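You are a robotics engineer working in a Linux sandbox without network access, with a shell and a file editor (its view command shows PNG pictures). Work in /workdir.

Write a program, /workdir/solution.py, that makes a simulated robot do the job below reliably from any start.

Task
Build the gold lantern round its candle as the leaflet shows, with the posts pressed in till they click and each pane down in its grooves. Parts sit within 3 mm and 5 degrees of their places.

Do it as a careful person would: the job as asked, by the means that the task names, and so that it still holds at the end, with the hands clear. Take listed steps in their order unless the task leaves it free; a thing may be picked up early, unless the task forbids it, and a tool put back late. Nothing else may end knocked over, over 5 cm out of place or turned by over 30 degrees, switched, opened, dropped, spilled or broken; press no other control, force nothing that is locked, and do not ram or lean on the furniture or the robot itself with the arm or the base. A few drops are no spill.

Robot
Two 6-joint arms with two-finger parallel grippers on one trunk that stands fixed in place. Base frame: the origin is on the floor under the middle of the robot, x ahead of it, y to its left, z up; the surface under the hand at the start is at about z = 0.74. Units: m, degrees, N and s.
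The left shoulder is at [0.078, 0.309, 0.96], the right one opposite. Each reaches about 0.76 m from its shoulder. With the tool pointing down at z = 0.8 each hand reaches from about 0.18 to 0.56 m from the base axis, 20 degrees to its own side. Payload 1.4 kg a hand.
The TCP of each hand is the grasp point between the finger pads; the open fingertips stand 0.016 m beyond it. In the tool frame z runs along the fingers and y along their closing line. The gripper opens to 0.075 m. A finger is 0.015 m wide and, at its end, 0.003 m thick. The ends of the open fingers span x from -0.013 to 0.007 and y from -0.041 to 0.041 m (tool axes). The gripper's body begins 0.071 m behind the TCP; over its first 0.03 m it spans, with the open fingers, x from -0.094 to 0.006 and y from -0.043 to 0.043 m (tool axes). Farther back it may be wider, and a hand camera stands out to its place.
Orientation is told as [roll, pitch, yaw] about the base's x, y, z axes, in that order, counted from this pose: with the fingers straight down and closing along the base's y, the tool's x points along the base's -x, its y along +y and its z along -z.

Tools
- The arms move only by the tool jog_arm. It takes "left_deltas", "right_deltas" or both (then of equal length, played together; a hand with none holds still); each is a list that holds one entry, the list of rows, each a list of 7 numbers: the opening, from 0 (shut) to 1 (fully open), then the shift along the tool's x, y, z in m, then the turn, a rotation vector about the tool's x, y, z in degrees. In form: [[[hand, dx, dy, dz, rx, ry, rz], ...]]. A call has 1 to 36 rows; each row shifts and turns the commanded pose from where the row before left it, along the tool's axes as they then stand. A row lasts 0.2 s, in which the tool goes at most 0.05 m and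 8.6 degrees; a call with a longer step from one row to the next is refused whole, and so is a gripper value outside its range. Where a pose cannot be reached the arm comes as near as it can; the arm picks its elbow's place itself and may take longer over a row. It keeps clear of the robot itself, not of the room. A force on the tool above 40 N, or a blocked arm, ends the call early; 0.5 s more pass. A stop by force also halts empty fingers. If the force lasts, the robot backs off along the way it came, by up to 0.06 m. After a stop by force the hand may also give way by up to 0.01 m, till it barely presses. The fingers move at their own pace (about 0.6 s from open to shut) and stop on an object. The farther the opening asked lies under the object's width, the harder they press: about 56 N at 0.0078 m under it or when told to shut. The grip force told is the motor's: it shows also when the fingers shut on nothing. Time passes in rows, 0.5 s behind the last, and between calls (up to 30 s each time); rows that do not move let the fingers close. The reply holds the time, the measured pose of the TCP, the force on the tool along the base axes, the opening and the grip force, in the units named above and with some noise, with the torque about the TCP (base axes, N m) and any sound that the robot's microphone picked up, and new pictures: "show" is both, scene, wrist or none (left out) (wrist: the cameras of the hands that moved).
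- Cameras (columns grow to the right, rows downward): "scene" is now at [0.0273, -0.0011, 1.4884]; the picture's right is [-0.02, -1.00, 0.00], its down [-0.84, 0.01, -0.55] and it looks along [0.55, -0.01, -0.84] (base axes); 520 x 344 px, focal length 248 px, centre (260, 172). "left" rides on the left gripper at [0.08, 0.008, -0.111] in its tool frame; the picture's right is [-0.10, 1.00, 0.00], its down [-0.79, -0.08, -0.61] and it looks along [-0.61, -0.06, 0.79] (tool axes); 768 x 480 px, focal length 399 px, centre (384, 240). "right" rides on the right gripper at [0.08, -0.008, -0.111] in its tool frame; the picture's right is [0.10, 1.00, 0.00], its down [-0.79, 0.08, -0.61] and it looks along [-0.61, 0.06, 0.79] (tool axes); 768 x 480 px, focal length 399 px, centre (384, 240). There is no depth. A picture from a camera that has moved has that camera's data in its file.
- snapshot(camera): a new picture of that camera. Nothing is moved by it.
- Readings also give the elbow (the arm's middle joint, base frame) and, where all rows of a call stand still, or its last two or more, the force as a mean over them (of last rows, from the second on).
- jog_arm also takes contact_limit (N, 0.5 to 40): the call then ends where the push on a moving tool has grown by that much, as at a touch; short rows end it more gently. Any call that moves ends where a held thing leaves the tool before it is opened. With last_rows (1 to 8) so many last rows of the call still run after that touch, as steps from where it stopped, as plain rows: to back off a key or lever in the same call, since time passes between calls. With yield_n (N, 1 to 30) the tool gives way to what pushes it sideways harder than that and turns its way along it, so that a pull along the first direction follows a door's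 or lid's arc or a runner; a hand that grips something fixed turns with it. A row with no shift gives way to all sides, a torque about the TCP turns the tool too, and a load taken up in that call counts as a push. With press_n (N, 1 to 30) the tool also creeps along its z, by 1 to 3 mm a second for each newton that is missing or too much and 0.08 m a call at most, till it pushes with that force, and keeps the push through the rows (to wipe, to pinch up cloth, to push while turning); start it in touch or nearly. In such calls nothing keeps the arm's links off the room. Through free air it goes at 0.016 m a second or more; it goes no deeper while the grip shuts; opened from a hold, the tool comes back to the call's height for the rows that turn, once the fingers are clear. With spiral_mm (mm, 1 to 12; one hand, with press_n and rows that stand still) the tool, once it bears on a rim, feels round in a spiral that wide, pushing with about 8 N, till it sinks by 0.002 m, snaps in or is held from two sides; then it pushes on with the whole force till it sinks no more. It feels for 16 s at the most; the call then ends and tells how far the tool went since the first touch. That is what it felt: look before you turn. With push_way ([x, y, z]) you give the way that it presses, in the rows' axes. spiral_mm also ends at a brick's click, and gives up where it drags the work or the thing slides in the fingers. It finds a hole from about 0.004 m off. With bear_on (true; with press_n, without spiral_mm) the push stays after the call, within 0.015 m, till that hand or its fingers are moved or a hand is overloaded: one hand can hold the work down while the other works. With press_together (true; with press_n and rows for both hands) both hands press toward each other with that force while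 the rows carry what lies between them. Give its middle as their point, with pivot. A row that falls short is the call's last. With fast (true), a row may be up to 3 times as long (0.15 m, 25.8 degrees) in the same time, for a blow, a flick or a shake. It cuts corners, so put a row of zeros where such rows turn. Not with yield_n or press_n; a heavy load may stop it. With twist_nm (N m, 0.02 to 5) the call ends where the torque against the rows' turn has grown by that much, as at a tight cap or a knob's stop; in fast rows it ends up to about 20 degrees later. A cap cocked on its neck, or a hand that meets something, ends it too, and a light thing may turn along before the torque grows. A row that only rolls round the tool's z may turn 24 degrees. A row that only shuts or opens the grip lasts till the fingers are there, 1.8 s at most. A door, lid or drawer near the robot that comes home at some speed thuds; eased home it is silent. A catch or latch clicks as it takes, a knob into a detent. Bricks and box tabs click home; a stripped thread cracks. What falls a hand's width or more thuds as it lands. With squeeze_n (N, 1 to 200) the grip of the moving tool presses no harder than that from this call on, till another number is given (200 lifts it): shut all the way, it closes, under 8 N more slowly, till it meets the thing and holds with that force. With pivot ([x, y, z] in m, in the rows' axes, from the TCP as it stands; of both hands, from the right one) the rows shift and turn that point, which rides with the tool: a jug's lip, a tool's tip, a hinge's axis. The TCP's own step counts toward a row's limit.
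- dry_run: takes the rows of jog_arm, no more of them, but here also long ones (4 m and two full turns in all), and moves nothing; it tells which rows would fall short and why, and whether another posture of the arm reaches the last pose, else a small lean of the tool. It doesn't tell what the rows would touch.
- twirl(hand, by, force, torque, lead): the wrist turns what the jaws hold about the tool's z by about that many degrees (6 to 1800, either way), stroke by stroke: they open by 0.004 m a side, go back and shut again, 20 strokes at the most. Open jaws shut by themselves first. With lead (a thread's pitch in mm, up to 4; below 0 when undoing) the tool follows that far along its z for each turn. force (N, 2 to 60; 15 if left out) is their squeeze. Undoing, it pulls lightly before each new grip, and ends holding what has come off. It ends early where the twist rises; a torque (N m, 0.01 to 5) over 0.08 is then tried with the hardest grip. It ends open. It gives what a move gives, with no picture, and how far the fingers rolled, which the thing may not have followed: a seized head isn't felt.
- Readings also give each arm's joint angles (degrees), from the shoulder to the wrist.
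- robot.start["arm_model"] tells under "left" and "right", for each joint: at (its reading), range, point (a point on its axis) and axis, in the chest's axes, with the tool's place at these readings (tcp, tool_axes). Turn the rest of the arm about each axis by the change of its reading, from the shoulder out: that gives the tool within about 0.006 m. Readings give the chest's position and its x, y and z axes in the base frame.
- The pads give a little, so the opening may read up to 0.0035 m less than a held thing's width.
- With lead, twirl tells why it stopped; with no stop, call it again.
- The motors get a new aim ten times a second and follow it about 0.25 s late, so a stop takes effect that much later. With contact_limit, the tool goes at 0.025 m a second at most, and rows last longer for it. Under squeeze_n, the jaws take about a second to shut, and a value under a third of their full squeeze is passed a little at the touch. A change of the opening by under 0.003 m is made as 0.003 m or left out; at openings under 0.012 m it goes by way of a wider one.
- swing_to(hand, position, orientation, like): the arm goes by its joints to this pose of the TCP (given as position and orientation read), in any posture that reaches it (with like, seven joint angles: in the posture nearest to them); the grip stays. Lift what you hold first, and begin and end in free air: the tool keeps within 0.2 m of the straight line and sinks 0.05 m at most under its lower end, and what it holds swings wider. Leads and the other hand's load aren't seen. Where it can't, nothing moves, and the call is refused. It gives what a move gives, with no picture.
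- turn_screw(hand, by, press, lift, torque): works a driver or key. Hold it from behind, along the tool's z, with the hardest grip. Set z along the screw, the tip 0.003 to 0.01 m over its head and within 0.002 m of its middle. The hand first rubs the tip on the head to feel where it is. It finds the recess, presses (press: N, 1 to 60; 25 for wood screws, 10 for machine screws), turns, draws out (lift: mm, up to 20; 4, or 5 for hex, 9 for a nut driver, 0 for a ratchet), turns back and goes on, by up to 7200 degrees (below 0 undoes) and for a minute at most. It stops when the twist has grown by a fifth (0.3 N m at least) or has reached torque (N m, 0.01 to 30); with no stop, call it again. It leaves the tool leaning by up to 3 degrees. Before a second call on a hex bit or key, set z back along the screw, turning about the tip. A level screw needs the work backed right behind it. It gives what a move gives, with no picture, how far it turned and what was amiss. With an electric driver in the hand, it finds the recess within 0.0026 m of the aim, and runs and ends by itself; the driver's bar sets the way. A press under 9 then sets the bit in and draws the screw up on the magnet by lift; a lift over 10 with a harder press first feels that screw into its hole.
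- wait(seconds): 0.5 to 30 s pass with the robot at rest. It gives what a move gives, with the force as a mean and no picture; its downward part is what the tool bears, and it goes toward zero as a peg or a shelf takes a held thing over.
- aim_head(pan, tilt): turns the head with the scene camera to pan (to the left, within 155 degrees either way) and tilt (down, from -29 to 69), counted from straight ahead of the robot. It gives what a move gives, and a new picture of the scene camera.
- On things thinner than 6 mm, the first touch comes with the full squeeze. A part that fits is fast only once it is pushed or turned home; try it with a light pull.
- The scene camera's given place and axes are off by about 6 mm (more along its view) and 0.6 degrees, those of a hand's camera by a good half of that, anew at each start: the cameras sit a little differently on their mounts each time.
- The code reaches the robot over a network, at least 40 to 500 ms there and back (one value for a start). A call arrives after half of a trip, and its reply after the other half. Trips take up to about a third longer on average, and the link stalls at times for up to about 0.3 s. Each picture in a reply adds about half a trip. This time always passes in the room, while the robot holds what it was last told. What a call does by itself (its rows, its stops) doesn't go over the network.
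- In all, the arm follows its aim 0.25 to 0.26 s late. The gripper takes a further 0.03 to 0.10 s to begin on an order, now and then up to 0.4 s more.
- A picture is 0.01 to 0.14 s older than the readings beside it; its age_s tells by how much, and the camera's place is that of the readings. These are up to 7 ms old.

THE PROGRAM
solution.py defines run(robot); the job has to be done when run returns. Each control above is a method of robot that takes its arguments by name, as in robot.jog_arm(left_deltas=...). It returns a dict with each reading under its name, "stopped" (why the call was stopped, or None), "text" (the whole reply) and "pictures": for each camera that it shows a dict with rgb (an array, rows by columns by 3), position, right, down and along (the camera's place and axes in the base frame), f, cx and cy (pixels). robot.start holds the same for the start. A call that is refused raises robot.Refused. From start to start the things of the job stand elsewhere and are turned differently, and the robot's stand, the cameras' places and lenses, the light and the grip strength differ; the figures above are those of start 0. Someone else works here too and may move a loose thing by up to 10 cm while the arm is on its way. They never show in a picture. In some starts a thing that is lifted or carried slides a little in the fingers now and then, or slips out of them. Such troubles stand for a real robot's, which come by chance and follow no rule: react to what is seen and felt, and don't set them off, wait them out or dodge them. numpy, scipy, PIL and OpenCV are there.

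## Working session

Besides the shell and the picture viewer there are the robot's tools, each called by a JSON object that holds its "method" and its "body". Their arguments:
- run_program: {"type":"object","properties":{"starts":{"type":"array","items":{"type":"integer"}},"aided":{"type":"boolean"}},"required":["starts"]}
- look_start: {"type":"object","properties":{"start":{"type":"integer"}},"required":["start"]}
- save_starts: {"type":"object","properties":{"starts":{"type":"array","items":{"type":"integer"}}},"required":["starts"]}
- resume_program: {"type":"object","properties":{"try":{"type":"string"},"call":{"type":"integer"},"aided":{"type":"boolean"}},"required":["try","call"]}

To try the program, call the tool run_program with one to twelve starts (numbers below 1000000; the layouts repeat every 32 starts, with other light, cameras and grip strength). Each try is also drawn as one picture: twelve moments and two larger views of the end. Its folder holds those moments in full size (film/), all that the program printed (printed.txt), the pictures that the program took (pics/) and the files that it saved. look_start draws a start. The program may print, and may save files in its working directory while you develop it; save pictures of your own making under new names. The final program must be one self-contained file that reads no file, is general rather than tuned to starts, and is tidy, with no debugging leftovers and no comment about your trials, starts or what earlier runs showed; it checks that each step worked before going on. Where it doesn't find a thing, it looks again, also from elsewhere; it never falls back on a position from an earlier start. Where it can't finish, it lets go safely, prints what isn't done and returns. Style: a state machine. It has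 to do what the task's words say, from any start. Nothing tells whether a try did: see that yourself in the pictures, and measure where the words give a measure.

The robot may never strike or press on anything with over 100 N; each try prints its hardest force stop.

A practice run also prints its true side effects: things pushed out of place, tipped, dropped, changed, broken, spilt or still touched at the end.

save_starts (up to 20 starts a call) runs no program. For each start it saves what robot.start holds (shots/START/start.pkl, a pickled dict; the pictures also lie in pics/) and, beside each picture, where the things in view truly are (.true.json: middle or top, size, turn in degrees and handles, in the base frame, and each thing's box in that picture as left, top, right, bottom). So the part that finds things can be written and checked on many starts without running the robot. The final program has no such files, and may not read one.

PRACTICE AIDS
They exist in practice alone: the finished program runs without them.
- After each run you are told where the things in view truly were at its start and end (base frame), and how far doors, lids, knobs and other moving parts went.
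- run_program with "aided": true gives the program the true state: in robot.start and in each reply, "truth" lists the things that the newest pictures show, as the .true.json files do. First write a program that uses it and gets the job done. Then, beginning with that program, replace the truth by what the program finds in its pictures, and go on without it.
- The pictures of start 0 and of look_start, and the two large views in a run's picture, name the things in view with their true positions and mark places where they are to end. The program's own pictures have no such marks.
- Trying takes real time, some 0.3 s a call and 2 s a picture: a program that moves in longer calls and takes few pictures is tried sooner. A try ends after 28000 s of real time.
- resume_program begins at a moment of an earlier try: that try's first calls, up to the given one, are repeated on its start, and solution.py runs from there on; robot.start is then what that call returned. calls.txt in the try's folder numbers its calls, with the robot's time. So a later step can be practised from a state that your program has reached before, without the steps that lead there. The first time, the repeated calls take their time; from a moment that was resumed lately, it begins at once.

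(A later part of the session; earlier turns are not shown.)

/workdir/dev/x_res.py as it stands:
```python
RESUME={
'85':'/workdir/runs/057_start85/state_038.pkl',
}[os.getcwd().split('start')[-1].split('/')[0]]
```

{"method": "run_program", "body": {"starts": [88,89,90,91,92,93,94,95,96,97,98,99]}}

```text
start 88: the program ran to its end; ended at 630 s after 520 calls; force stops 0; side effects: none; picture: runs/059_start88/film.png
truly, at the start (base frame, m): lantern base middle [0.449, -0.008, 0.754], turned 14.0 degrees; lantern candle middle [0.308, -0.152, 0.78], turned 20.0 degrees; lantern roof middle [0.425, 0.249, 0.776], turned 164.0 degrees; trellis pane middle [0.398, -0.206, 0.804], turned -125.0 degrees; trellis pane middle [0.439, -0.235, 0.804], turned -125.0 degrees; trellis pane middle [0.48, -0.264, 0.804], turned -125.0 degrees; trellis pane middle [0.521, -0.292, 0.804], turned -125.0 degrees; lantern post middle [0.557, 0.352, 0.813], turned -91.0 degrees; lantern post middle [0.556, 0.292, 0.813], turned -91.0 degrees; lantern post middle [0.555, 0.232, 0.813], turned -91.0 degrees; lantern post middle [0.554, 0.172, 0.813], turned -91.0 degrees; large crystal ball middle [0.51, -0.575, 0.757], turned -90.0 degrees; slotted block middle [0.459, -0.249, 0.753], turned -125.0 degrees; cross arm middle [0.375, -0.725, 0.761], turned -90.0 degrees; small crystal ball middle [0.51, -0.66, 0.755], turned -90.0 degrees; post block middle [0.556, 0.262, 0.75], turned -91.0 degrees
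truly, at the end (base frame, m): lantern base middle [0.329, -0.007, 0.754], turned 4.0 degrees; lantern roof middle [0.328, -0.007, 0.908], turned 94.0 degrees; trellis pane middle [0.28, -0.009, 0.818], turned -87.0 degrees; trellis pane middle [0.325, 0.041, 0.818], turned -176.0 degrees; lantern post middle [0.284, -0.058, 0.814], turned -176.0 degrees; lantern post middle [0.373, 0.044, 0.814], turned -177.0 degrees; lantern post middle [0.278, 0.038, 0.814], turned -177.0 degrees; slotted block middle [0.459, -0.249, 0.753], turned -125.0 degrees; large crystal ball middle [0.51, -0.575, 0.757], turned -90.0 degrees; post block middle [0.555, 0.262, 0.75], turned -91.0 degrees; cross arm middle [0.375, -0.725, 0.761], turned -90.0 degrees; small crystal ball middle [0.51, -0.66, 0.755], turned -90.0 degrees
461 set_roof Trouble: the left arm did not get there: stopped in row 7 (left hand): the held thing left the tool; the commanded pose is now the measured one
The roof has slipped out of the fingers.
The lantern is built.
calls 520 pics 137 real s 725 cpu 55

start 89: the program ran to its end; ended at 633 s after 494 calls; force stops 0; side effects: none; picture: runs/059_start89/film.png
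truly, at the start (base frame, m): lantern base middle [0.469, 0.075, 0.754], turned -101.0 degrees; lantern candle middle [0.49, -0.052, 0.78], turned -54.0 degrees; lantern roof middle [0.37, 0.427, 0.776], turned 134.0 degrees; trellis pane middle [0.355, -0.189, 0.804], turned -86.0 degrees; trellis pane middle [0.405, -0.186, 0.804], turned -86.0 degrees; trellis pane middle [0.455, -0.183, 0.804], turned -86.0 degrees; trellis pane middle [0.505, -0.18, 0.804], turned -86.0 degrees; lantern post middle [0.531, 0.385, 0.813], turned -83.0 degrees; lantern post middle [0.547, 0.267, 0.813], turned -83.0 degrees; lantern post middle [0.554, 0.207, 0.813], turned -83.0 degrees; post block middle [0.543, 0.296, 0.75], turned -83.0 degrees; large crystal ball middle [0.51, -0.525, 0.757], turned -90.0 degrees; slotted block middle [0.43, -0.184, 0.753], turned -86.0 degrees; cross arm middle [0.375, -0.675, 0.761], turned -90.0 degrees; small crystal ball middle [0.51, -0.61, 0.755], turned -90.0 degrees; large crystal ball middle [0.505, -0.695, 0.757], turned -90.0 degrees
truly, at the end (base frame, m): lantern base middle [0.326, -0.01, 0.754], turned -87.0 degrees; lantern roof middle [0.325, -0.01, 0.908], turned 93.0 degrees; trellis pane middle [0.278, -0.013, 0.818], turned -87.0 degrees; lantern post middle [0.275, 0.035, 0.814], turned -176.0 degrees; lantern post middle [0.281, -0.061, 0.814], turned -176.0 degrees; slotted block middle [0.43, -0.184, 0.753], turned -86.0 degrees; large crystal ball middle [0.51, -0.525, 0.757], turned -90.0 degrees; post block middle [0.542, 0.296, 0.75], turned -82.0 degrees; cross arm middle [0.375, -0.675, 0.761], turned -90.0 degrees; small crystal ball middle [0.51, -0.61, 0.755], turned -90.0 degrees; crystal drop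 middle [0.59, -0.555, 0.776], turned -90.0 degrees; crystal drop middle [0.59, -0.605, 0.776], turned -90.0 degrees
The lantern is built.
calls 494 pics 127 real s 689 cpu 40

start 90: the program ran to its end; ended at 713 s after 488 calls; force stops 0; side effects: none; picture: runs/059_start90/film.png
truly, at the start (base frame, m): lantern base middle [0.538, 0.018, 0.754], turned 93.0 degrees; lantern candle middle [0.502, -0.11, 0.78], turned 179.0 degrees; lantern roof middle [0.417, 0.283, 0.776], turned -59.0 degrees; trellis pane middle [0.395, -0.279, 0.804], turned -73.0 degrees; trellis pane middle [0.443, -0.265, 0.804], turned -73.0 degrees; trellis pane middle [0.491, -0.251, 0.804], turned -73.0 degrees; trellis pane middle [0.539, -0.236, 0.804], turned -73.0 degrees; lantern post middle [0.572, 0.411, 0.813], turned -91.0 degrees; lantern post middle [0.57, 0.351, 0.813], turned -91.0 degrees; lantern post middle [0.569, 0.291, 0.813], turned -91.0 degrees; lantern post middle [0.568, 0.231, 0.813], turned -91.0 degrees; slotted block middle [0.467, -0.258, 0.753], turned -73.0 degrees; post block middle [0.57, 0.321, 0.75], turned -91.0 degrees; lantern leaflet middle [0.73, -0.032, 0.873], turned -92.0 degrees
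truly, at the end (base frame, m): lantern base middle [0.365, -0.028, 0.754], turned 92.0 degrees; lantern roof middle [0.366, -0.029, 0.908], turned -178.0 degrees; trellis pane middle [0.317, -0.03, 0.818], turned 92.0 degrees; lantern post middle [0.315, 0.018, 0.814], turned -178.0 degrees; lantern post middle [0.411, 0.022, 0.814], turned -89.0 degrees; lantern post middle [0.319, -0.078, 0.814], turned -179.0 degrees; lantern post middle [0.415, -0.074, 0.814], turned -178.0 degrees; slotted block middle [0.467, -0.258, 0.753], turned -73.0 degrees; post block middle [0.57, 0.321, 0.75], turned -91.0 degrees; large crystal ball middle [0.56, -0.575, 0.757], turned -90.0 degrees
The lantern is built.
calls 488 pics 126 real s 781 cpu 42

start 91: the program ran to its end; ended at 600 s after 524 calls; force stops 0; side effects: none; picture: runs/059_start91/film.png
truly, at the start (base frame, m): lantern base middle [0.374, 0.031, 0.754], turned -122.0 degrees; lantern candle middle [0.388, -0.141, 0.78], turned -56.0 degrees; lantern roof middle [0.34, 0.261, 0.776], turned -62.0 degrees; trellis pane middle [0.298, -0.258, 0.804], turned -112.0 degrees; trellis pane middle [0.344, -0.276, 0.804], turned -112.0 degrees; trellis pane middle [0.391, -0.295, 0.804], turned -112.0 degrees; trellis pane middle [0.437, -0.313, 0.804], turned -112.0 degrees; lantern post middle [0.564, 0.389, 0.813], turned -105.0 degrees; lantern post middle [0.548, 0.331, 0.813], turned -105.0 degrees; lantern post middle [0.533, 0.273, 0.813], turned -105.0 degrees; lantern post middle [0.518, 0.215, 0.813], turned -105.0 degrees; slotted block middle [0.367, -0.286, 0.753], turned -112.0 degrees; lantern leaflet middle [0.696, -0.082, 0.873], turned -75.0 degrees; post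 block middle [0.541, 0.302, 0.75], turned -105.0 degrees
truly, at the end (base frame, m): lantern base middle [0.322, -0.002, 0.754], turned -87.0 degrees; lantern roof middle [0.322, -0.002, 0.908], turned -177.0 degrees; trellis pane middle [0.274, -0.004, 0.818], turned -87.0 degrees; lantern post middle [0.277, -0.052, 0.814], turned -177.0 degrees; lantern post middle [0.368, 0.049, 0.814], turned -87.0 degrees; lantern post middle [0.272, 0.043, 0.814], turned -177.0 degrees; slotted block middle [0.367, -0.286, 0.753], turned -112.0 degrees; large crystal ball middle [0.46, -0.575, 0.757], turned -90.0 degrees; post block middle [0.54, 0.302, 0.75], turned -105.0 degrees; crystal drop middle [0.54, -0.605, 0.776], turned -90.0 degrees; small crystal ball middle [0.46, -0.66, 0.755], turned -90.0 degrees; cross arm middle [0.325, -0.725, 0.761], turned -90.0 degrees; crystal drop middle [0.54, -0.655, 0.776], turned -90.0 degrees
460 set_roof Trouble: the left arm did not get there: stopped in row 7 (left hand): the held thing left the tool; the commanded pose is now the measured one
The roof has slipped out of the fingers.
The lantern is built.
calls 524 pics 137 real s 676 cpu 52

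start 92: the program ran to its end; ended at 607 s after 549 calls; force stops 0; side effects: none; picture: runs/059_start92/film.png
truly, at the start (base frame, m): lantern base middle [0.254, 0.024, 0.754], turned -8.0 degrees; lantern candle middle [0.43, -0.133, 0.78], turned -95.0 degrees; lantern roof middle [0.302, 0.216, 0.776], turned -87.0 degrees; trellis pane middle [0.437, -0.371, 0.804], turned -72.0 degrees; trellis pane middle [0.484, -0.355, 0.804], turned -72.0 degrees; trellis pane middle [0.531, -0.34, 0.804], turned -72.0 degrees; trellis pane middle [0.579, -0.324, 0.804], turned -72.0 degrees; lantern post middle [0.499, 0.202, 0.813], turned -108.0 degrees; lantern post middle [0.48, 0.145, 0.813], turned -108.0 degrees; lantern post middle [0.461, 0.088, 0.813], turned -108.0 degrees; lantern post middle [0.442, 0.031, 0.813], turned -108.0 degrees; large crystal ball middle [0.41, -0.625, 0.757], turned -90.0 degrees; small crystal ball middle [0.41, -0.71, 0.755], turned -90.0 degrees; slotted block middle [0.508, -0.347, 0.753], turned -72.0 degrees; cross arm middle [0.275, -0.775, 0.761], turned -90.0 degrees; crystal drop middle [0.49, -0.705, 0.776], turned -90.0 degrees
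truly, at the end (base frame, m): lantern base middle [0.31, -0.087, 0.754], turned 3.0 degrees; lantern roof middle [0.311, -0.087, 0.908], turned -87.0 degrees; trellis pane middle [0.313, -0.135, 0.818], turned 3.0 degrees; trellis pane middle [0.262, -0.09, 0.818], turned 93.0 degrees; lantern post middle [0.356, -0.037, 0.814], turned -178.0 degrees; lantern post middle [0.26, -0.042, 0.814], turned -177.0 degrees; lantern post middle [0.265, -0.138, 0.814], turned -177.0 degrees; lantern post middle [0.361, -0.133, 0.814], turned -87.0 degrees; slotted block middle [0.508, -0.347, 0.753], turned -72.0 degrees; large crystal ball middle [0.41, -0.625, 0.757], turned -90.0 degrees; crystal drop middle [0.49, -0.655, 0.776], turned -90.0 degrees; small crystal ball middle [0.41, -0.71, 0.755], turned -90.0 degrees; post block middle [0.47, 0.117, 0.75], turned -108.0 degrees
The lantern is built.
calls 549 pics 136 real s 707 cpu 62

start 93: the program ran to its end; ended at 607 s after 508 calls; force stops 0; side effects: none; picture: runs/059_start93/film.png
truly, at the start (base frame, m): lantern base middle [0.433, -0.072, 0.754], turned -83.0 degrees; lantern candle middle [0.298, -0.171, 0.78], turned 7.0 degrees; lantern roof middle [0.267, 0.111, 0.776], turned -132.0 degrees; trellis pane middle [0.346, -0.355, 0.804], turned -59.0 degrees; trellis pane middle [0.389, -0.329, 0.804], turned -59.0 degrees; trellis pane middle [0.431, -0.303, 0.804], turned -59.0 degrees; trellis pane middle [0.474, -0.277, 0.804], turned -59.0 degrees; lantern post middle [0.408, 0.227, 0.813], turned -86.0 degrees; lantern post middle [0.413, 0.168, 0.813], turned -86.0 degrees; lantern post middle [0.418, 0.108, 0.813], turned -86.0 degrees; lantern post middle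 [0.422, 0.048, 0.813], turned -86.0 degrees; slotted block middle [0.41, -0.316, 0.753], turned -59.0 degrees; post block middle [0.415, 0.138, 0.75], turned -86.0 degrees; lantern leaflet middle [0.651, -0.009, 0.873], turned -86.0 degrees
truly, at the end (base frame, m): lantern base middle [0.321, -0.089, 0.754], turned -88.0 degrees; lantern roof middle [0.321, -0.088, 0.908], turned -88.0 degrees; trellis pane middle [0.272, -0.09, 0.818], turned 92.0 degrees; lantern post middle [0.37, -0.135, 0.814], turned -88.0 degrees; lantern post middle [0.274, -0.138, 0.814], turned -88.0 degrees; lantern post middle [0.271, -0.042, 0.814], turned -88.0 degrees; slotted block middle [0.41, -0.316, 0.753], turned -59.0 degrees; large crystal ball middle [0.41, -0.625, 0.757], turned -90.0 degrees; post block middle [0.415, 0.138, 0.75], turned -86.0 degrees; crystal drop middle [0.49, -0.655, 0.776], turned -90.0 degrees; small crystal ball middle [0.41, -0.71, 0.755], turned -90.0 degrees; crystal drop middle [0.49, -0.705, 0.776], turned -90.0 degrees
The lantern is built.
calls 508 pics 134 real s 693 cpu 67

start 94: the program ran to its end; ended at 778 s after 648 calls; force stops 0; side effects: none; picture: runs/059_start94/film.png
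truly, at the start (base frame, m): lantern base middle [0.334, -0.109, 0.754], turned 142.0 degrees; lantern candle middle [0.341, -0.287, 0.78], turned -130.0 degrees; lantern roof middle [0.279, 0.156, 0.776], turned 82.0 degrees; trellis pane middle [0.43, -0.349, 0.804], turned -95.0 degrees; trellis pane middle [0.48, -0.353, 0.804], turned -95.0 degrees; trellis pane middle [0.529, -0.357, 0.804], turned -95.0 degrees; trellis pane middle [0.579, -0.361, 0.804], turned -95.0 degrees; lantern post middle [0.396, 0.223, 0.813], turned -90.0 degrees; lantern post middle [0.396, 0.163, 0.813], turned -90.0 degrees; lantern post middle [0.397, 0.103, 0.813], turned -90.0 degrees; lantern post middle [0.397, 0.043, 0.813], turned -90.0 degrees; large crystal ball middle [0.46, -0.675, 0.757], turned -90.0 degrees; slotted block middle [0.504, -0.355, 0.753], turned -95.0 degrees; post block middle [0.396, 0.133, 0.75], turned -90.0 degrees; cross arm middle [0.325, -0.825, 0.761], turned -90.0 degrees; small crystal ball middle [0.46, -0.76, 0.755], turned -90.0 degrees
truly, at the end (base frame, m): lantern base middle [0.311, -0.11, 0.754], turned 93.0 degrees; lantern candle middle [0.311, -0.11, 0.8], turned -111.0 degrees; lantern roof middle [0.311, -0.11, 0.908], turned 93.0 degrees; trellis pane middle [0.263, -0.112, 0.818], turned 93.0 degrees; trellis pane middle [0.313, -0.158, 0.818], turned 3.0 degrees; trellis pane middle [0.308, -0.062, 0.818], turned 3.0 degrees; trellis pane middle [0.359, -0.107, 0.818], turned 93.0 degrees; lantern post middle [0.357, -0.06, 0.814], turned -178.0 degrees; lantern post middle [0.266, -0.161, 0.814], turned -87.0 degrees; lantern post middle [0.362, -0.155, 0.814], turned -87.0 degrees; lantern post middle [0.261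, -0.065, 0.814], turned -87.0 degrees; slotted block middle [0.466, -0.35, 0.753], turned -94.0 degrees; post block middle [0.396, 0.133, 0.75], turned -90.0 degrees; large crystal ball middle [0.46, -0.675, 0.757], turned -90.0 degrees
154 set_post Trouble: the right arm has no free way
167 set_post Trouble: the right arm has no free way
179 set_post Trouble: the right arm has no free way
191 set_post Trouble: the right arm has no free way
305 set_post Trouble: the right arm has no free way
The lantern is built.
calls 648 pics 180 real s 995 cpu 127

start 95: the program ran to its end; ended at 500 s after 499 calls; force stops 0; side effects: none; picture: runs/059_start95/film.png
truly, at the start (base frame, m): lantern base middle [0.412, -0.157, 0.754], turned 12.0 degrees; lantern candle middle [0.547, -0.141, 0.78], turned 119.0 degrees; lantern roof middle [0.316, 0.209, 0.776], turned 88.0 degrees; trellis pane middle [0.326, -0.312, 0.804], turned -117.0 degrees; trellis pane middle [0.37, -0.335, 0.804], turned -117.0 degrees; trellis pane middle [0.415, -0.358, 0.804], turned -117.0 degrees; trellis pane middle [0.459, -0.381, 0.804], turned -117.0 degrees; lantern post middle [0.565, 0.269, 0.813], turned -101.0 degrees; lantern post middle [0.553, 0.211, 0.813], turned -101.0 degrees; lantern post middle [0.541, 0.152, 0.813], turned -101.0 degrees; lantern post middle [0.529, 0.093, 0.813], turned -101.0 degrees; slotted block middle [0.392, -0.346, 0.753], turned -117.0 degrees; post block middle [0.547, 0.181, 0.75], turned -101.0 degrees
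truly, at the end (base frame, m): lantern base middle [0.327, -0.049, 0.754], turned 3.0 degrees; lantern roof middle [0.327, -0.049, 0.908], turned 93.0 degrees; trellis pane middle [0.279, -0.051, 0.818], turned -87.0 degrees; lantern post middle [0.276, -0.003, 0.814], turned -177.0 degrees; lantern post middle [0.282, -0.099, 0.814], turned -176.0 degrees; slotted block middle [0.392, -0.346, 0.753], turned -117.0 degrees; post block middle [0.546, 0.181, 0.75], turned -101.0 degrees; large crystal ball middle [0.46, -0.675, 0.757], turned -90.0 degrees
The lantern is built.
calls 499 pics 126 real s 589 cpu 36

start 96: the program ran to its end; ended at 570 s after 491 calls; force stops 0; side effects: none; picture: runs/059_start96/film.png
truly, at the start (base frame, m): lantern base middle [0.507, -0.085, 0.754], turned 8.0 degrees; lantern candle middle [0.47, 0.077, 0.78], turned 45.0 degrees; lantern roof middle [0.458, 0.224, 0.776], turned -162.0 degrees; trellis pane middle [0.307, -0.315, 0.804], turned -96.0 degrees; trellis pane middle [0.357, -0.32, 0.804], turned -96.0 degrees; trellis pane middle [0.407, -0.325, 0.804], turned -96.0 degrees; trellis pane middle [0.456, -0.33, 0.804], turned -96.0 degrees; lantern post middle [0.635, 0.245, 0.813], turned -90.0 degrees; lantern post middle [0.636, 0.185, 0.813], turned -90.0 degrees; lantern post middle [0.636, 0.125, 0.813], turned -90.0 degrees; lantern post middle [0.636, 0.065, 0.813], turned -90.0 degrees; slotted block middle [0.382, -0.323, 0.753], turned -96.0 degrees
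truly, at the end (base frame, m): lantern base middle [0.34, -0.091, 0.754], turned -13.0 degrees; lantern roof middle [0.34, -0.091, 0.908], turned 77.0 degrees; trellis pane middle [0.329, -0.137, 0.818], turned 167.0 degrees; trellis pane middle [0.293, -0.081, 0.818], turned -103.0 degrees; lantern post middle [0.377, -0.148, 0.814], turned 168.0 degrees; lantern post middle [0.397, -0.054, 0.814], turned 168.0 degrees; lantern post middle [0.283, -0.127, 0.814], turned 168.0 degrees; lantern post middle [0.304, -0.034, 0.814], turned 168.0 degrees; slotted block middle [0.382, -0.323, 0.753], turned -96.0 degrees; large crystal ball middle [0.51, -0.625, 0.757], turned -90.0 degrees
The lantern is built.
calls 491 pics 126 real s 667 cpu 44

start 97: the program ran to its end; ended at 553 s after 513 calls; force stops 0; side effects: none; picture: runs/059_start97/film.png
truly, at the start (base frame, m): lantern base middle [0.438, 0.1, 0.754], turned 64.0 degrees; lantern candle middle [0.606, 0.085, 0.78], turned 72.0 degrees; lantern roof middle [0.429, 0.366, 0.776], turned -68.0 degrees; trellis pane middle [0.366, -0.253, 0.804], turned -123.0 degrees; trellis pane middle [0.408, -0.28, 0.804], turned -123.0 degrees; trellis pane middle [0.45, -0.307, 0.804], turned -123.0 degrees; trellis pane middle [0.492, -0.335, 0.804], turned -123.0 degrees; lantern post middle [0.649, 0.358, 0.813], turned -87.0 degrees; lantern post middle [0.652, 0.298, 0.813], turned -87.0 degrees; lantern post middle [0.655, 0.238, 0.813], turned -87.0 degrees; lantern post middle [0.658, 0.178, 0.813], turned -87.0 degrees; slotted block middle [0.429, -0.294, 0.753], turned -123.0 degrees; large crystal ball middle [0.56, -0.575, 0.757], turned -90.0 degrees; cross arm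 middle [0.425, -0.725, 0.761], turned -90.0 degrees; small crystal ball middle [0.56, -0.66, 0.755], turned -90.0 degrees
truly, at the end (base frame, m): lantern base middle [0.37, -0.053, 0.754], turned 93.0 degrees; lantern roof middle [0.37, -0.054, 0.908], turned -177.0 degrees; trellis pane middle [0.322, -0.055, 0.818], turned -87.0 degrees; trellis pane middle [0.372, -0.101, 0.818], turned -177.0 degrees; lantern post middle [0.42, -0.098, 0.814], turned -87.0 degrees; lantern post middle [0.325, -0.104, 0.814], turned -177.0 degrees; lantern post middle [0.415, -0.002, 0.814], turned -177.0 degrees; lantern post middle [0.319, -0.008, 0.814], turned -177.0 degrees; slotted block middle [0.429, -0.294, 0.753], turned -123.0 degrees; large crystal ball middle [0.56, -0.575, 0.757], turned -90.0 degrees
The lantern is built.
calls 513 pics 128 real s 648 cpu 42

start 98: the program ran to its end; ended at 714 s after 555 calls; force stops 0; side effects: none; picture: runs/059_start98/film.png
truly, at the start (base frame, m): lantern base middle [0.396, -0.049, 0.754], turned 107.0 degrees; lantern candle middle [0.434, -0.213, 0.78], turned 80.0 degrees; lantern roof middle [0.376, 0.192, 0.776], turned 84.0 degrees; trellis pane middle [0.416, -0.401, 0.804], turned -99.0 degrees; trellis pane middle [0.465, -0.409, 0.804], turned -99.0 degrees; trellis pane middle [0.514, -0.417, 0.804], turned -99.0 degrees; trellis pane middle [0.564, -0.424, 0.804], turned -99.0 degrees; lantern post middle [0.608, 0.2, 0.813], turned -114.0 degrees; lantern post middle [0.584, 0.146, 0.813], turned -114.0 degrees; lantern post middle [0.56, 0.091, 0.813], turned -114.0 degrees; lantern post middle [0.535, 0.036, 0.813], turned -114.0 degrees; slotted block middle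 [0.49, -0.413, 0.753], turned -99.0 degrees
truly, at the end (base frame, m): lantern base middle [0.317, -0.088, 0.754], turned 92.0 degrees; lantern roof middle [0.316, -0.088, 0.908], turned 92.0 degrees; trellis pane middle [0.269, -0.089, 0.818], turned 92.0 degrees; trellis pane middle [0.318, -0.135, 0.818], turned 2.0 degrees; trellis pane middle [0.315, -0.039, 0.818], turned 2.0 degrees; lantern post middle [0.363, -0.038, 0.814], turned -178.0 degrees; lantern post middle [0.267, -0.041, 0.814], turned -178.0 degrees; lantern post middle [0.367, -0.134, 0.814], turned -177.0 degrees; lantern post middle [0.271, -0.137, 0.814], turned -177.0 degrees; slotted block middle [0.455, -0.405, 0.753], turned -97.0 degrees
507 set_roof Trouble: the roof is not seen where it should be
The lantern is built.
calls 555 pics 140 real s 801 cpu 61

start 99: the program ran to its end; ended at 605 s after 497 calls; force stops 0; side effects: none; picture: runs/059_start99/film.png
truly, at the start (base frame, m): lantern base middle [0.373, -0.08, 0.754], turned -56.0 degrees; lantern candle middle [0.355, 0.157, 0.78], turned 177.0 degrees; lantern roof middle [0.327, 0.303, 0.776], turned 42.0 degrees; trellis pane middle [0.376, -0.289, 0.804], turned -77.0 degrees; trellis pane middle [0.425, -0.278, 0.804], turned -77.0 degrees; trellis pane middle [0.474, -0.267, 0.804], turned -77.0 degrees; trellis pane middle [0.523, -0.256, 0.804], turned -77.0 degrees; lantern post middle [0.507, 0.376, 0.813], turned -94.0 degrees; lantern post middle [0.503, 0.316, 0.813], turned -94.0 degrees; lantern post middle [0.499, 0.256, 0.813], turned -94.0 degrees; lantern post middle [0.495, 0.196, 0.813], turned -94.0 degrees; slotted block middle [0.45, -0.272, 0.753], turned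 -77.0 degrees; post block middle [0.501, 0.286, 0.75], turned -94.0 degrees; lantern leaflet middle [0.719, 0.078, 0.873], turned -89.0 degrees
truly, at the end (base frame, m): lantern base middle [0.317, -0.047, 0.754], turned -87.0 degrees; lantern roof middle [0.316, -0.047, 0.908], turned 3.0 degrees; trellis pane middle [0.268, -0.05, 0.818], turned 93.0 degrees; lantern post middle [0.266, -0.001, 0.814], turned -177.0 degrees; lantern post middle [0.271, -0.097, 0.814], turned -177.0 degrees; slotted block middle [0.45, -0.272, 0.753], turned -77.0 degrees; large crystal ball middle [0.41, -0.575, 0.757], turned -90.0 degrees; post block middle [0.5, 0.286, 0.75], turned -94.0 degrees; crystal drop middle [0.49, -0.605, 0.776], turned -90.0 degrees; small crystal ball middle [0.41, -0.66, 0.755], turned -90.0 degrees; crystal drop middle [0.49, -0.655, 0.776], turned -90.0 degrees; cross arm middle [0.275, -0.725, 0.761], turned -90.0 degrees; drop block middle [0.49, -0.68, 0.766], turned -90.0 degrees; crystal drop middle [0.49, -0.705, 0.776], turned -90.0 degrees
The lantern is built.
calls 497 pics 128 real s 703 cpu 49
```

```bash
cd /workdir; ls; ls src dev; wc -l src/*; cat dev/mk.sh dev/res.sh; grep -n -E "STATE|Trouble" runs/059_start94/log.txt | head -80
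```

```text
dev
old
pics
runs
shots
solution.py
src
start0
view
dev:
_all.py
a1.py
c1.py
c2.py
c3.py
cal_roof.py
cams.py
crop.py
e.py
e1.pkl
e1.py
e2.py
ed.py
ends.py
exp1.py
exp2.py
exp3.py
exp4.py
exp5.py
exp6.py
f1.py
g1.py
g2.py
h1.py
hr.py
hv.py
hv2.py
hv3.py
kin.py
kin0.py
kin_.py
lf.py
lg.sh
lib0.py
lib1.py
lint.py
load.py
mk.sh
mont.py
p1.py
p2.py
p3.py
p4.py
p5.py
pb.py
pb2.py
plot.py
probe_b.pkl
pv.py
q.py
r1.py
r2.py
r3.py
r4.py
res.sh
rj.py
s1.py
s2.py
s3.py
show.py
survey.py
survey2.py
t.py
t1.py
t2.py
t3.py
t4.py
t5.py
t6.py
t7.py
t8.py
t9.py
tail.py
v.py
vis0.py
wl.py
wl2.py
x1.py
x2.py
x3.py
x4.py
x5.py
x_corner.py
x_drop.py
x_lib.py
x_probe.py
x_res.py
x_slide.py
x_stop.py
x_tip.py
z.py
zoom.py

src:
00_head.py
10_geometry.py
12_kinematics.py
20_shapes_core.py
22_gripper.py
24_parts.py
26_bulk.py
28_belief.py
30_vision.py
32_search.py
40_arm.py
44_route.py
48_bench.py
52_plan.py
56_skills.py
57_flat.py
58_hunt.py
60_machine.py
    12 src/00_head.py
    94 src/10_geometry.py
    91 src/12_kinematics.py
    78 src/20_shapes_core.py
    21 src/22_gripper.py
    70 src/24_parts.py
   127 src/26_bulk.py
   106 src/28_belief.py
   217 src/30_vision.py
   115 src/32_search.py
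   174 src/40_arm.py
    86 src/44_route.py
   202 src/48_bench.py
   250 src/52_plan.py
   290 src/56_skills.py
   172 src/57_flat.py
   171 src/58_hunt.py
   282 src/60_machine.py
  2558 total
#!/bin/bash
# mk.sh [extra files]: build solution.py with the harness
cd /workdir; cat src/*.py dev/tail.py "$@" > solution.py; python -c "import ast;ast.parse(open('solution.py').read())"
#!/bin/bash
# res.sh RUN_START:CALL ... [dev/extra.py]
echo "RESUME={" > /workdir/dev/x_res.py; extra=""
for a in "$@"; do
  case $a in dev/*) extra="$extra $a"; continue;; esac
  c=${a#*:}; a=${a%:*}; r=${a%_*}; s=${a#*_}
  f=/workdir/runs/$(printf %03d $((10#$r)))_start$s/state_$(printf %03d $((10#$c))).pkl; [ -f $f ] || echo MISSING $f
  echo "'$s':'$f'," >> /workdir/dev/x_res.py
done
echo "}[os.getcwd().split('start')[-1].split('/')[0]]" >> /workdir/dev/x_res.py
/workdir/dev/mk.sh dev/x_res.py $extra
1:   0 t STATE survey
8:   8 t STATE site_base
50:  34 t STATE set_candle
88:  59 t STATE set_post
203: 138 t STATE set_post
225: 154 t TROUBLE Trouble('the right arm has no free way')
226: 154 t STATE recover
229: 156 t STATE survey
235: 164 t STATE set_post
238: 167 t TROUBLE Trouble('the right arm has no free way')
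239: 167 t STATE recover
241: 168 t STATE survey
247: 176 t STATE set_post
250: 179 t TROUBLE Trouble('the right arm has no free way')
251: 179 t STATE recover
253: 180 t STATE survey
259: 188 t STATE set_post
262: 191 t TROUBLE Trouble('the right arm has no free way')
263: 191 t STATE recover
265: 192 t STATE survey
271: 200 t STATE set_post
350: 260 t STATE set_post
403: 305 t STATE set_post
404: 305 t TROUBLE Trouble('the right arm has no free way')
405: 305 t STATE recover
412: 308 t STATE survey
419: 318 t STATE set_post
470: 359 t STATE set_pane
584: 434 t STATE set_pane
654: 483 t STATE set_pane
725: 533 t STATE set_pane
837: 606 t STATE set_roof
882: 642 t STATE inspect
```

```bash
cd /workdir; cat src/56_*.py
```

```text
# --------------------------------------------------------------------------
# Taking things and setting them in
# --------------------------------------------------------------------------
def see(bench, wanted, *arms):
    """Look with these hands, and insist that each wanted thing, or what rides on it, shows where it should."""
    for _ in range(2):
        seen, missing = bench.look(*arms)
        lost = [thing for thing in wanted if bench.support(thing, seen, missing) < 1]
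        if not lost:
            break
    for thing in {*wanted, *seen, *missing}:
        thing.misses = thing.misses + 1 if thing in lost + missing and thing not in seen else 0
    if lost:
        raise Trouble(f"the {lost[0].kind} is not seen where it should be")


def approach(bench, arm, thing, hold, handling):
    """Bring the tool to a little behind hold, which is given in the thing's frame, and look."""
    arm.asked_opening = handling.opening
    bench.park(bench.other(arm))
    for _ in range(3):
        bench.travel(arm, thing.pose() @ hold @ shift(z=-handling.back))
        see(bench, [thing], arm)
        if distance(arm.pose(), thing.pose() @ hold @ shift(z=-handling.back)) < 0.015:
            return


def close_on(arm, thing):
    arm.grip(0.0)
    if not arm.holds(arm.handling.width):
        raise Trouble(f"the fingers missed the {thing.kind}")


def grip(bench, arm, thing, hold):
    def short_of(length):
        return thing.pose() @ hold @ shift(z=-length)

    arm.handling = handling_of(thing)
    approach(bench, arm, thing, hold, arm.handling)
    arm.settle(short_of(arm.handling.back - 0.015), 0.003)
    arm.steer(short_of(0.006))
    see(bench, [thing], arm)
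    arm.settle(short_of(0), 0.0014)
    close_on(arm, thing)


def take(bench, arm, thing, hold):
    grip(bench, arm, thing, hold)
    lift(bench, arm, thing, hold)


def lift(bench, arm, thing, hold):
    """Lift a thing that is gripped. The fingers have centred it and turned it square to them."""
    hold = hold @ nudge(offset(inv(thing.pose() @ hold) @ arm.pose()) * [1, 0, 1, 0, 1, 0])
    arm.source = thing.parent, inv(thing.parent.pose()) @ thing.pose()
    arm.lifted = shift(z=lift_of(thing)) @ arm.pose()
    thing.parent.loosen(JOSTLED)
    thing.put(arm, inv(hold), SLACK[thing.kind] * 2 + [0, 0.2, 0, 0.3, 0, 0.5], hold @ PAD)
    arm.weight, arm.lead = sum(WEIGHTS[part.kind] for part in bench.family(arm)), np.eye(4)
    while arm.lifted[2, 3] - arm.point()[2] > 0.035:
        arm.steer(blend(arm.pose(), arm.lifted, 0.025 / (arm.lifted[2, 3] - arm.point()[2])))
    arm.settle(arm.lifted, 0.0025)
    see(bench, [thing], arm)


def drag_block(bench, arm, handle, way):
    """Slide a block over the table by one of the parts that stand in it. A pane may slip along its slot."""
    block = handle.parent
    grip(bench, arm, handle, best_drag(bench, arm, handle, way)[1])
    start, first = arm.pose(), block.local
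    try:
        for part in np.linspace(0, 1, int(norm(way) / 0.015) + 2)[1:]:
            arm.steer(pose(t=way * part) @ start)
        arm.settle(pose(t=way) @ start, 0.003)
    finally:
        block.local = shift(*(arm.point() - start[:3, 3])[:2]) @ first
        slip = ALONG_SLOT * abs(way @ first[:3, 0]) * 300 * (handle.kind == "pane")
        block.loosen(doubt(3, 0, 0, 3) + slip)
        handle.loosen(slip)
    arm.relax()
    arm.grip(arm.handling.opening)
    arm.steer(arm.pose() @ shift(z=-arm.handling.back), 0.012)
    see(bench, [block], arm)


def back_off(bench, arm):
    """Get a hand out of a tight place: upward with a load, else backward."""
    load = bench.load(arm)
    lengths = np.arange(0, 0.16 if load else 0.07, 0.01)
    tools = np.array([shift(z=k) @ arm.pose() if load else arm.pose() @ shift(z=-k) for k in lengths])
    q = arm.joints_for(tools)
    rows, layers = arm_balls(arm.frames(q), arm.opening, load), [bench.obstacles(arm, other_arm=False)]
    gaps = sum(np.minimum(layer.gaps(rows), 0.02) for layer in layers + bench.litter(arm))
    best = np.where(np.minimum.accumulate(joint_room(q)) > -2, gaps, -1).argmax()
    for tool in tools[1:best + 1][::-2][::-1]:
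        arm.steer(tool)


class Carry:
    """A thing in a hand, bound for a pose on another thing or in the room.
    place is an upright frame there, and rest is how the thing is to sit in it."""

    def __init__(self, bench, thing, onto, goal):
        self.bench, self.thing, self.onto = bench, thing, onto
        self.arm, self.eyes, self.handling = thing.parent, [thing.parent], thing.parent.handling
        turn, self.cost = best_turn(bench, self.arm, thing, onto.pose() @ goal, self.handling)
        self.place = standing(*goal[:2, 3], yaw_of(goal), goal[2, 3])
        self.rest, self.landmarks = inv(self.place) @ goal @ turn, []

    def tool(self, away):
        """The tool's pose when the thing is this far away from its place."""
        return self.onto.pose() @ self.place @ away @ self.rest @ inv(self.thing.pose()) @ self.arm.pose()

    def away(self):
        return inv(self.onto.pose() @ self.place) @ self.thing.pose() @ inv(self.rest)

    def height(self):
        return self.away()[2, 3]

    def look(self, slid=0.0):
        """Look, allowing for a slide in the fingers by some mm."""
        self.thing.loosen(SLACK[self.thing.kind] * slid)
        see(self.bench, [self.thing] + self.landmarks, *self.eyes)

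    def arrive(self):
        self.bench.park(self.bench.other(self.arm))
        for _ in range(3):
            self.bench.travel(self.arm, *[self.tool(shift(z=self.handling.rise + extra)) for extra in (0.014, 0)])
            self.look(5)
            if norm(self.away()[:2, 3]) < 0.015:
                return
        raise Trouble(f"the {self.thing.kind} does not get over its place")

    def watch(self, points, across):
        """Bring the other hand to where it sees some points at the place, across a direction."""
        other, points = self.bench.other(self.arm), carry(self.onto.pose() @ self.place, points)
        tools = np.array([self.tool(shift(z=self.height() * part)) for part in (0.8, 1, 0.4, 0)])
        swaying = [shift(*way) @ tool for tool in tools for way in lattice((-0.008, 0.008), (-0.008, 0.008), [-0.003])]
        goals = best_views(self.bench, other, points.mean(0), points, across, (tools, self.bench.load(self.arm)))
        other.asked_opening = FULL_OPENING
        while goals:
            goals = goals[self.bench.travel(other, *goals) + 1:]
            if self.arm.allowed(self.arm.aims_for(self.arm.joints_for(np.array(swaying)))):
                self.eyes, self.landmarks = [self.arm, other], [self.onto]
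                return self.look(5)
        self.bench.park(other)

    def tries(self, failure):
        """Count off tries. After each that failed, stop pushing and trust less what was seen."""
        for count in range(4):
            yield shift(*self.bench.random.normal(size=2) * 0.0003 * count)
            self.arm.relax()
            self.thing.loosen(SLACK[self.thing.kind] * 4 + 0.15)
            self.onto.loosen(JOSTLED * 2)
            for arm in self.eyes:
                self.bench.belief.loosen(arm.play, PLAY * 2)
        raise Trouble(failure)

    def steer(self, *aways):
        for away in aways:
            self.arm.steer(self.tool(away))

    def settle(self, away, tolerance):
        self.arm.settle(self.tool(away), tolerance, inv(self.arm.pose()) @ self.thing.pose())

    def touched(self):
        """Look again after a touch, which may have moved things a little."""
        self.onto.loosen(JOSTLED)
        self.bench.belief.loosen(self.arm.play, PLAY * 0.7)
        self.look(0.8)

    def let_go(self, topples_to=None):
        away = self.away()
        if topples_to is not None:
            self.thing.put(ROOM, topples_to, doubt(8, 0.1, 0.05, 5))
        elif self.onto is ROOM:
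            level = standing(*away[:2, 3], yaw_of(away), 0)
            self.thing.put(ROOM, self.place @ level @ self.rest, doubt(2.5, 0.1, 0.05, 1.5), inv(self.rest))
        else:
            self.thing.put(self.onto, self.place @ self.rest, doubt(0.7, 2, 0.7, 0.7))
        self.onto.loosen(JOSTLED)
        self.arm.weight = 0.0
        self.arm.relax()
        self.arm.grip(self.handling.opening)
        self.arm.steer(self.arm.pose() @ shift(z=-self.handling.back), 0.012)
        self.look()

    def seated(self):
        x, y, z, *turn = offset(self.away())
        return norm([x, y, z]) < 2.6 and norm(turn[:2]) < 3


def lower_base(job):
    bench, arm, over = job.bench, job.arm, shift(z=job.handling.rise)
    path = np.array([blend(arm.pose(), job.tool(over), part) for part in np.linspace(0, 1, 25)])
    q, obstacles = arm.joints_for(path), bench.obstacles(arm)
    obstacles.floor = 0.0
    gaps = obstacles.gaps(arm_balls(arm.frames(q), arm.opening, bench.load(arm)))
    if joint_room(q).min() > 0 and gaps.min() > min(0.008, gaps[0] - 0.001):
        for tool in path[6::6]:
            arm.steer(tool, 0.012)
            if not arm.holds(job.handling.width):
                raise Trouble("the fingers have lost the base")
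    else:
        job.arrive()
    job.look(3)
    job.steer(shift(z=0.004), np.eye(4), shift(z=-0.003))


def lower(job, depth):
    """Set a thing down into a recess of this depth. On the table the fingertips may touch first."""
    job.landmarks = [job.onto] * (job.onto is not ROOM)
    job.arrive()
    for aside in job.tries(f"the {job.thing.kind} does not go down into its place"):
        job.steer(shift(z=depth + 0.007))
        job.look()
        job.settle(aside @ shift(z=depth + 0.003), 0.0012)
        job.steer(*[aside @ shift(z=z) for z in np.linspace(depth - 0.003, -0.001, int(depth / 0.004) + 1)])
        job.touched()
        if job.height() < (0.009 if job.onto is ROOM else 0.003):
            return


def insert_post(job):
    """Tells whether it clicked. Held from the side, it is only stood in its socket."""
    arm, clicks = job.arm, job.arm.clicks
    job.arrive()
    job.watch(lattice((-0.011, 0.011), (-0.011, 0.011), (0.002, 0.015, 0.04)),
              heading(bearing(job.thing.point() - arm.camera.point())))
    for aside in job.tries("the post does not find its socket"):
        job.steer(shift(z=0.021))
        job.look()
        job.steer(shift(z=0.018), aside @ shift(z=0.016))
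        job.settle(aside @ shift(z=0.0145), 0.0009)
        job.steer(*[aside @ shift(z=z) for z in (0.0125, 0.01, 0.007, 0.003)])
        if job.height() < 0.009 or arm.clicks > clicks:
            break
    job.steer(shift(z=0.001))
    if not job.handling.push:
        return arm.clicks > clicks
    q = arm.joints()
    for aims in (arm.aims_for(q, -Z * force) for force in range(8, 50, 4)):
        if arm.clicks > clicks or arm.halted:
            break
        if len(job.eyes) > 1 and not arm.allowed(aims):
            job.bench.park(job.eyes.pop())
        arm.send(aims, 0.01)
    arm.send(arm.aims_for(q), 0.015)
    if arm.clicks == clicks:
        raise Trouble("the post did not click")
    return True


def slide_pane(job):
    """One corner goes into its groove first, and its post guides the other corner in."""
    def cocked(x, z, tilt=3.6):
        return pose(rot(Y * tilt), (x / 1000, 0, POST_HEIGHT + z / 1000))

    job.arrive()
    job.watch(lattice((-0.043, -0.035, 0.035, 0.043), [0], (0.11, 0.123, 0.135)),
              (job.onto.pose() @ job.place)[:3, 0])
    for aside in job.tries("the pane does not find its grooves"):
        job.steer(cocked(-1, 11))
        job.look()
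        job.steer(cocked(-1, 7))
        job.settle(aside @ cocked(-1.2, 4.5), 0.0009)
        job.steer(*[aside @ cocked(*way) for way in ((-1.2, 2), (-1, -0.5), (1.4, -1), (1.8, -1.3), (1.4, -3.5),
                                                     (1.2, -6.5, 3), (1.2, -9, 2))])
        job.touched()
        if job.height() < POST_HEIGHT - 0.005:
            break
    job.steer(*[shift(z=z) for z in (0.105, 0.09, 0.07, 0.05, 0.03, 0.012, 0.003, -0.002)])
    job.touched()


def lower_roof(job):
    job.arrive()
    job.watch(lattice((-0.06, 0.06), (-0.06, 0.06), (-0.1, -0.05, -0.01, 0.02)),
              heading(bearing(job.thing.point() - job.arm.camera.point())))
    for aside in job.tries("the roof does not go down over the posts"):
        job.steer(shift(z=0.018))
        job.look()
        job.steer(shift(z=0.014))
        job.settle(aside @ shift(z=0.0105), 0.0009)
        job.steer(*[aside @ shift(z=z) for z in (0.007, 0.003, -0.001)])
        job.touched()
        if job.height() < 0.0028:
            return
```

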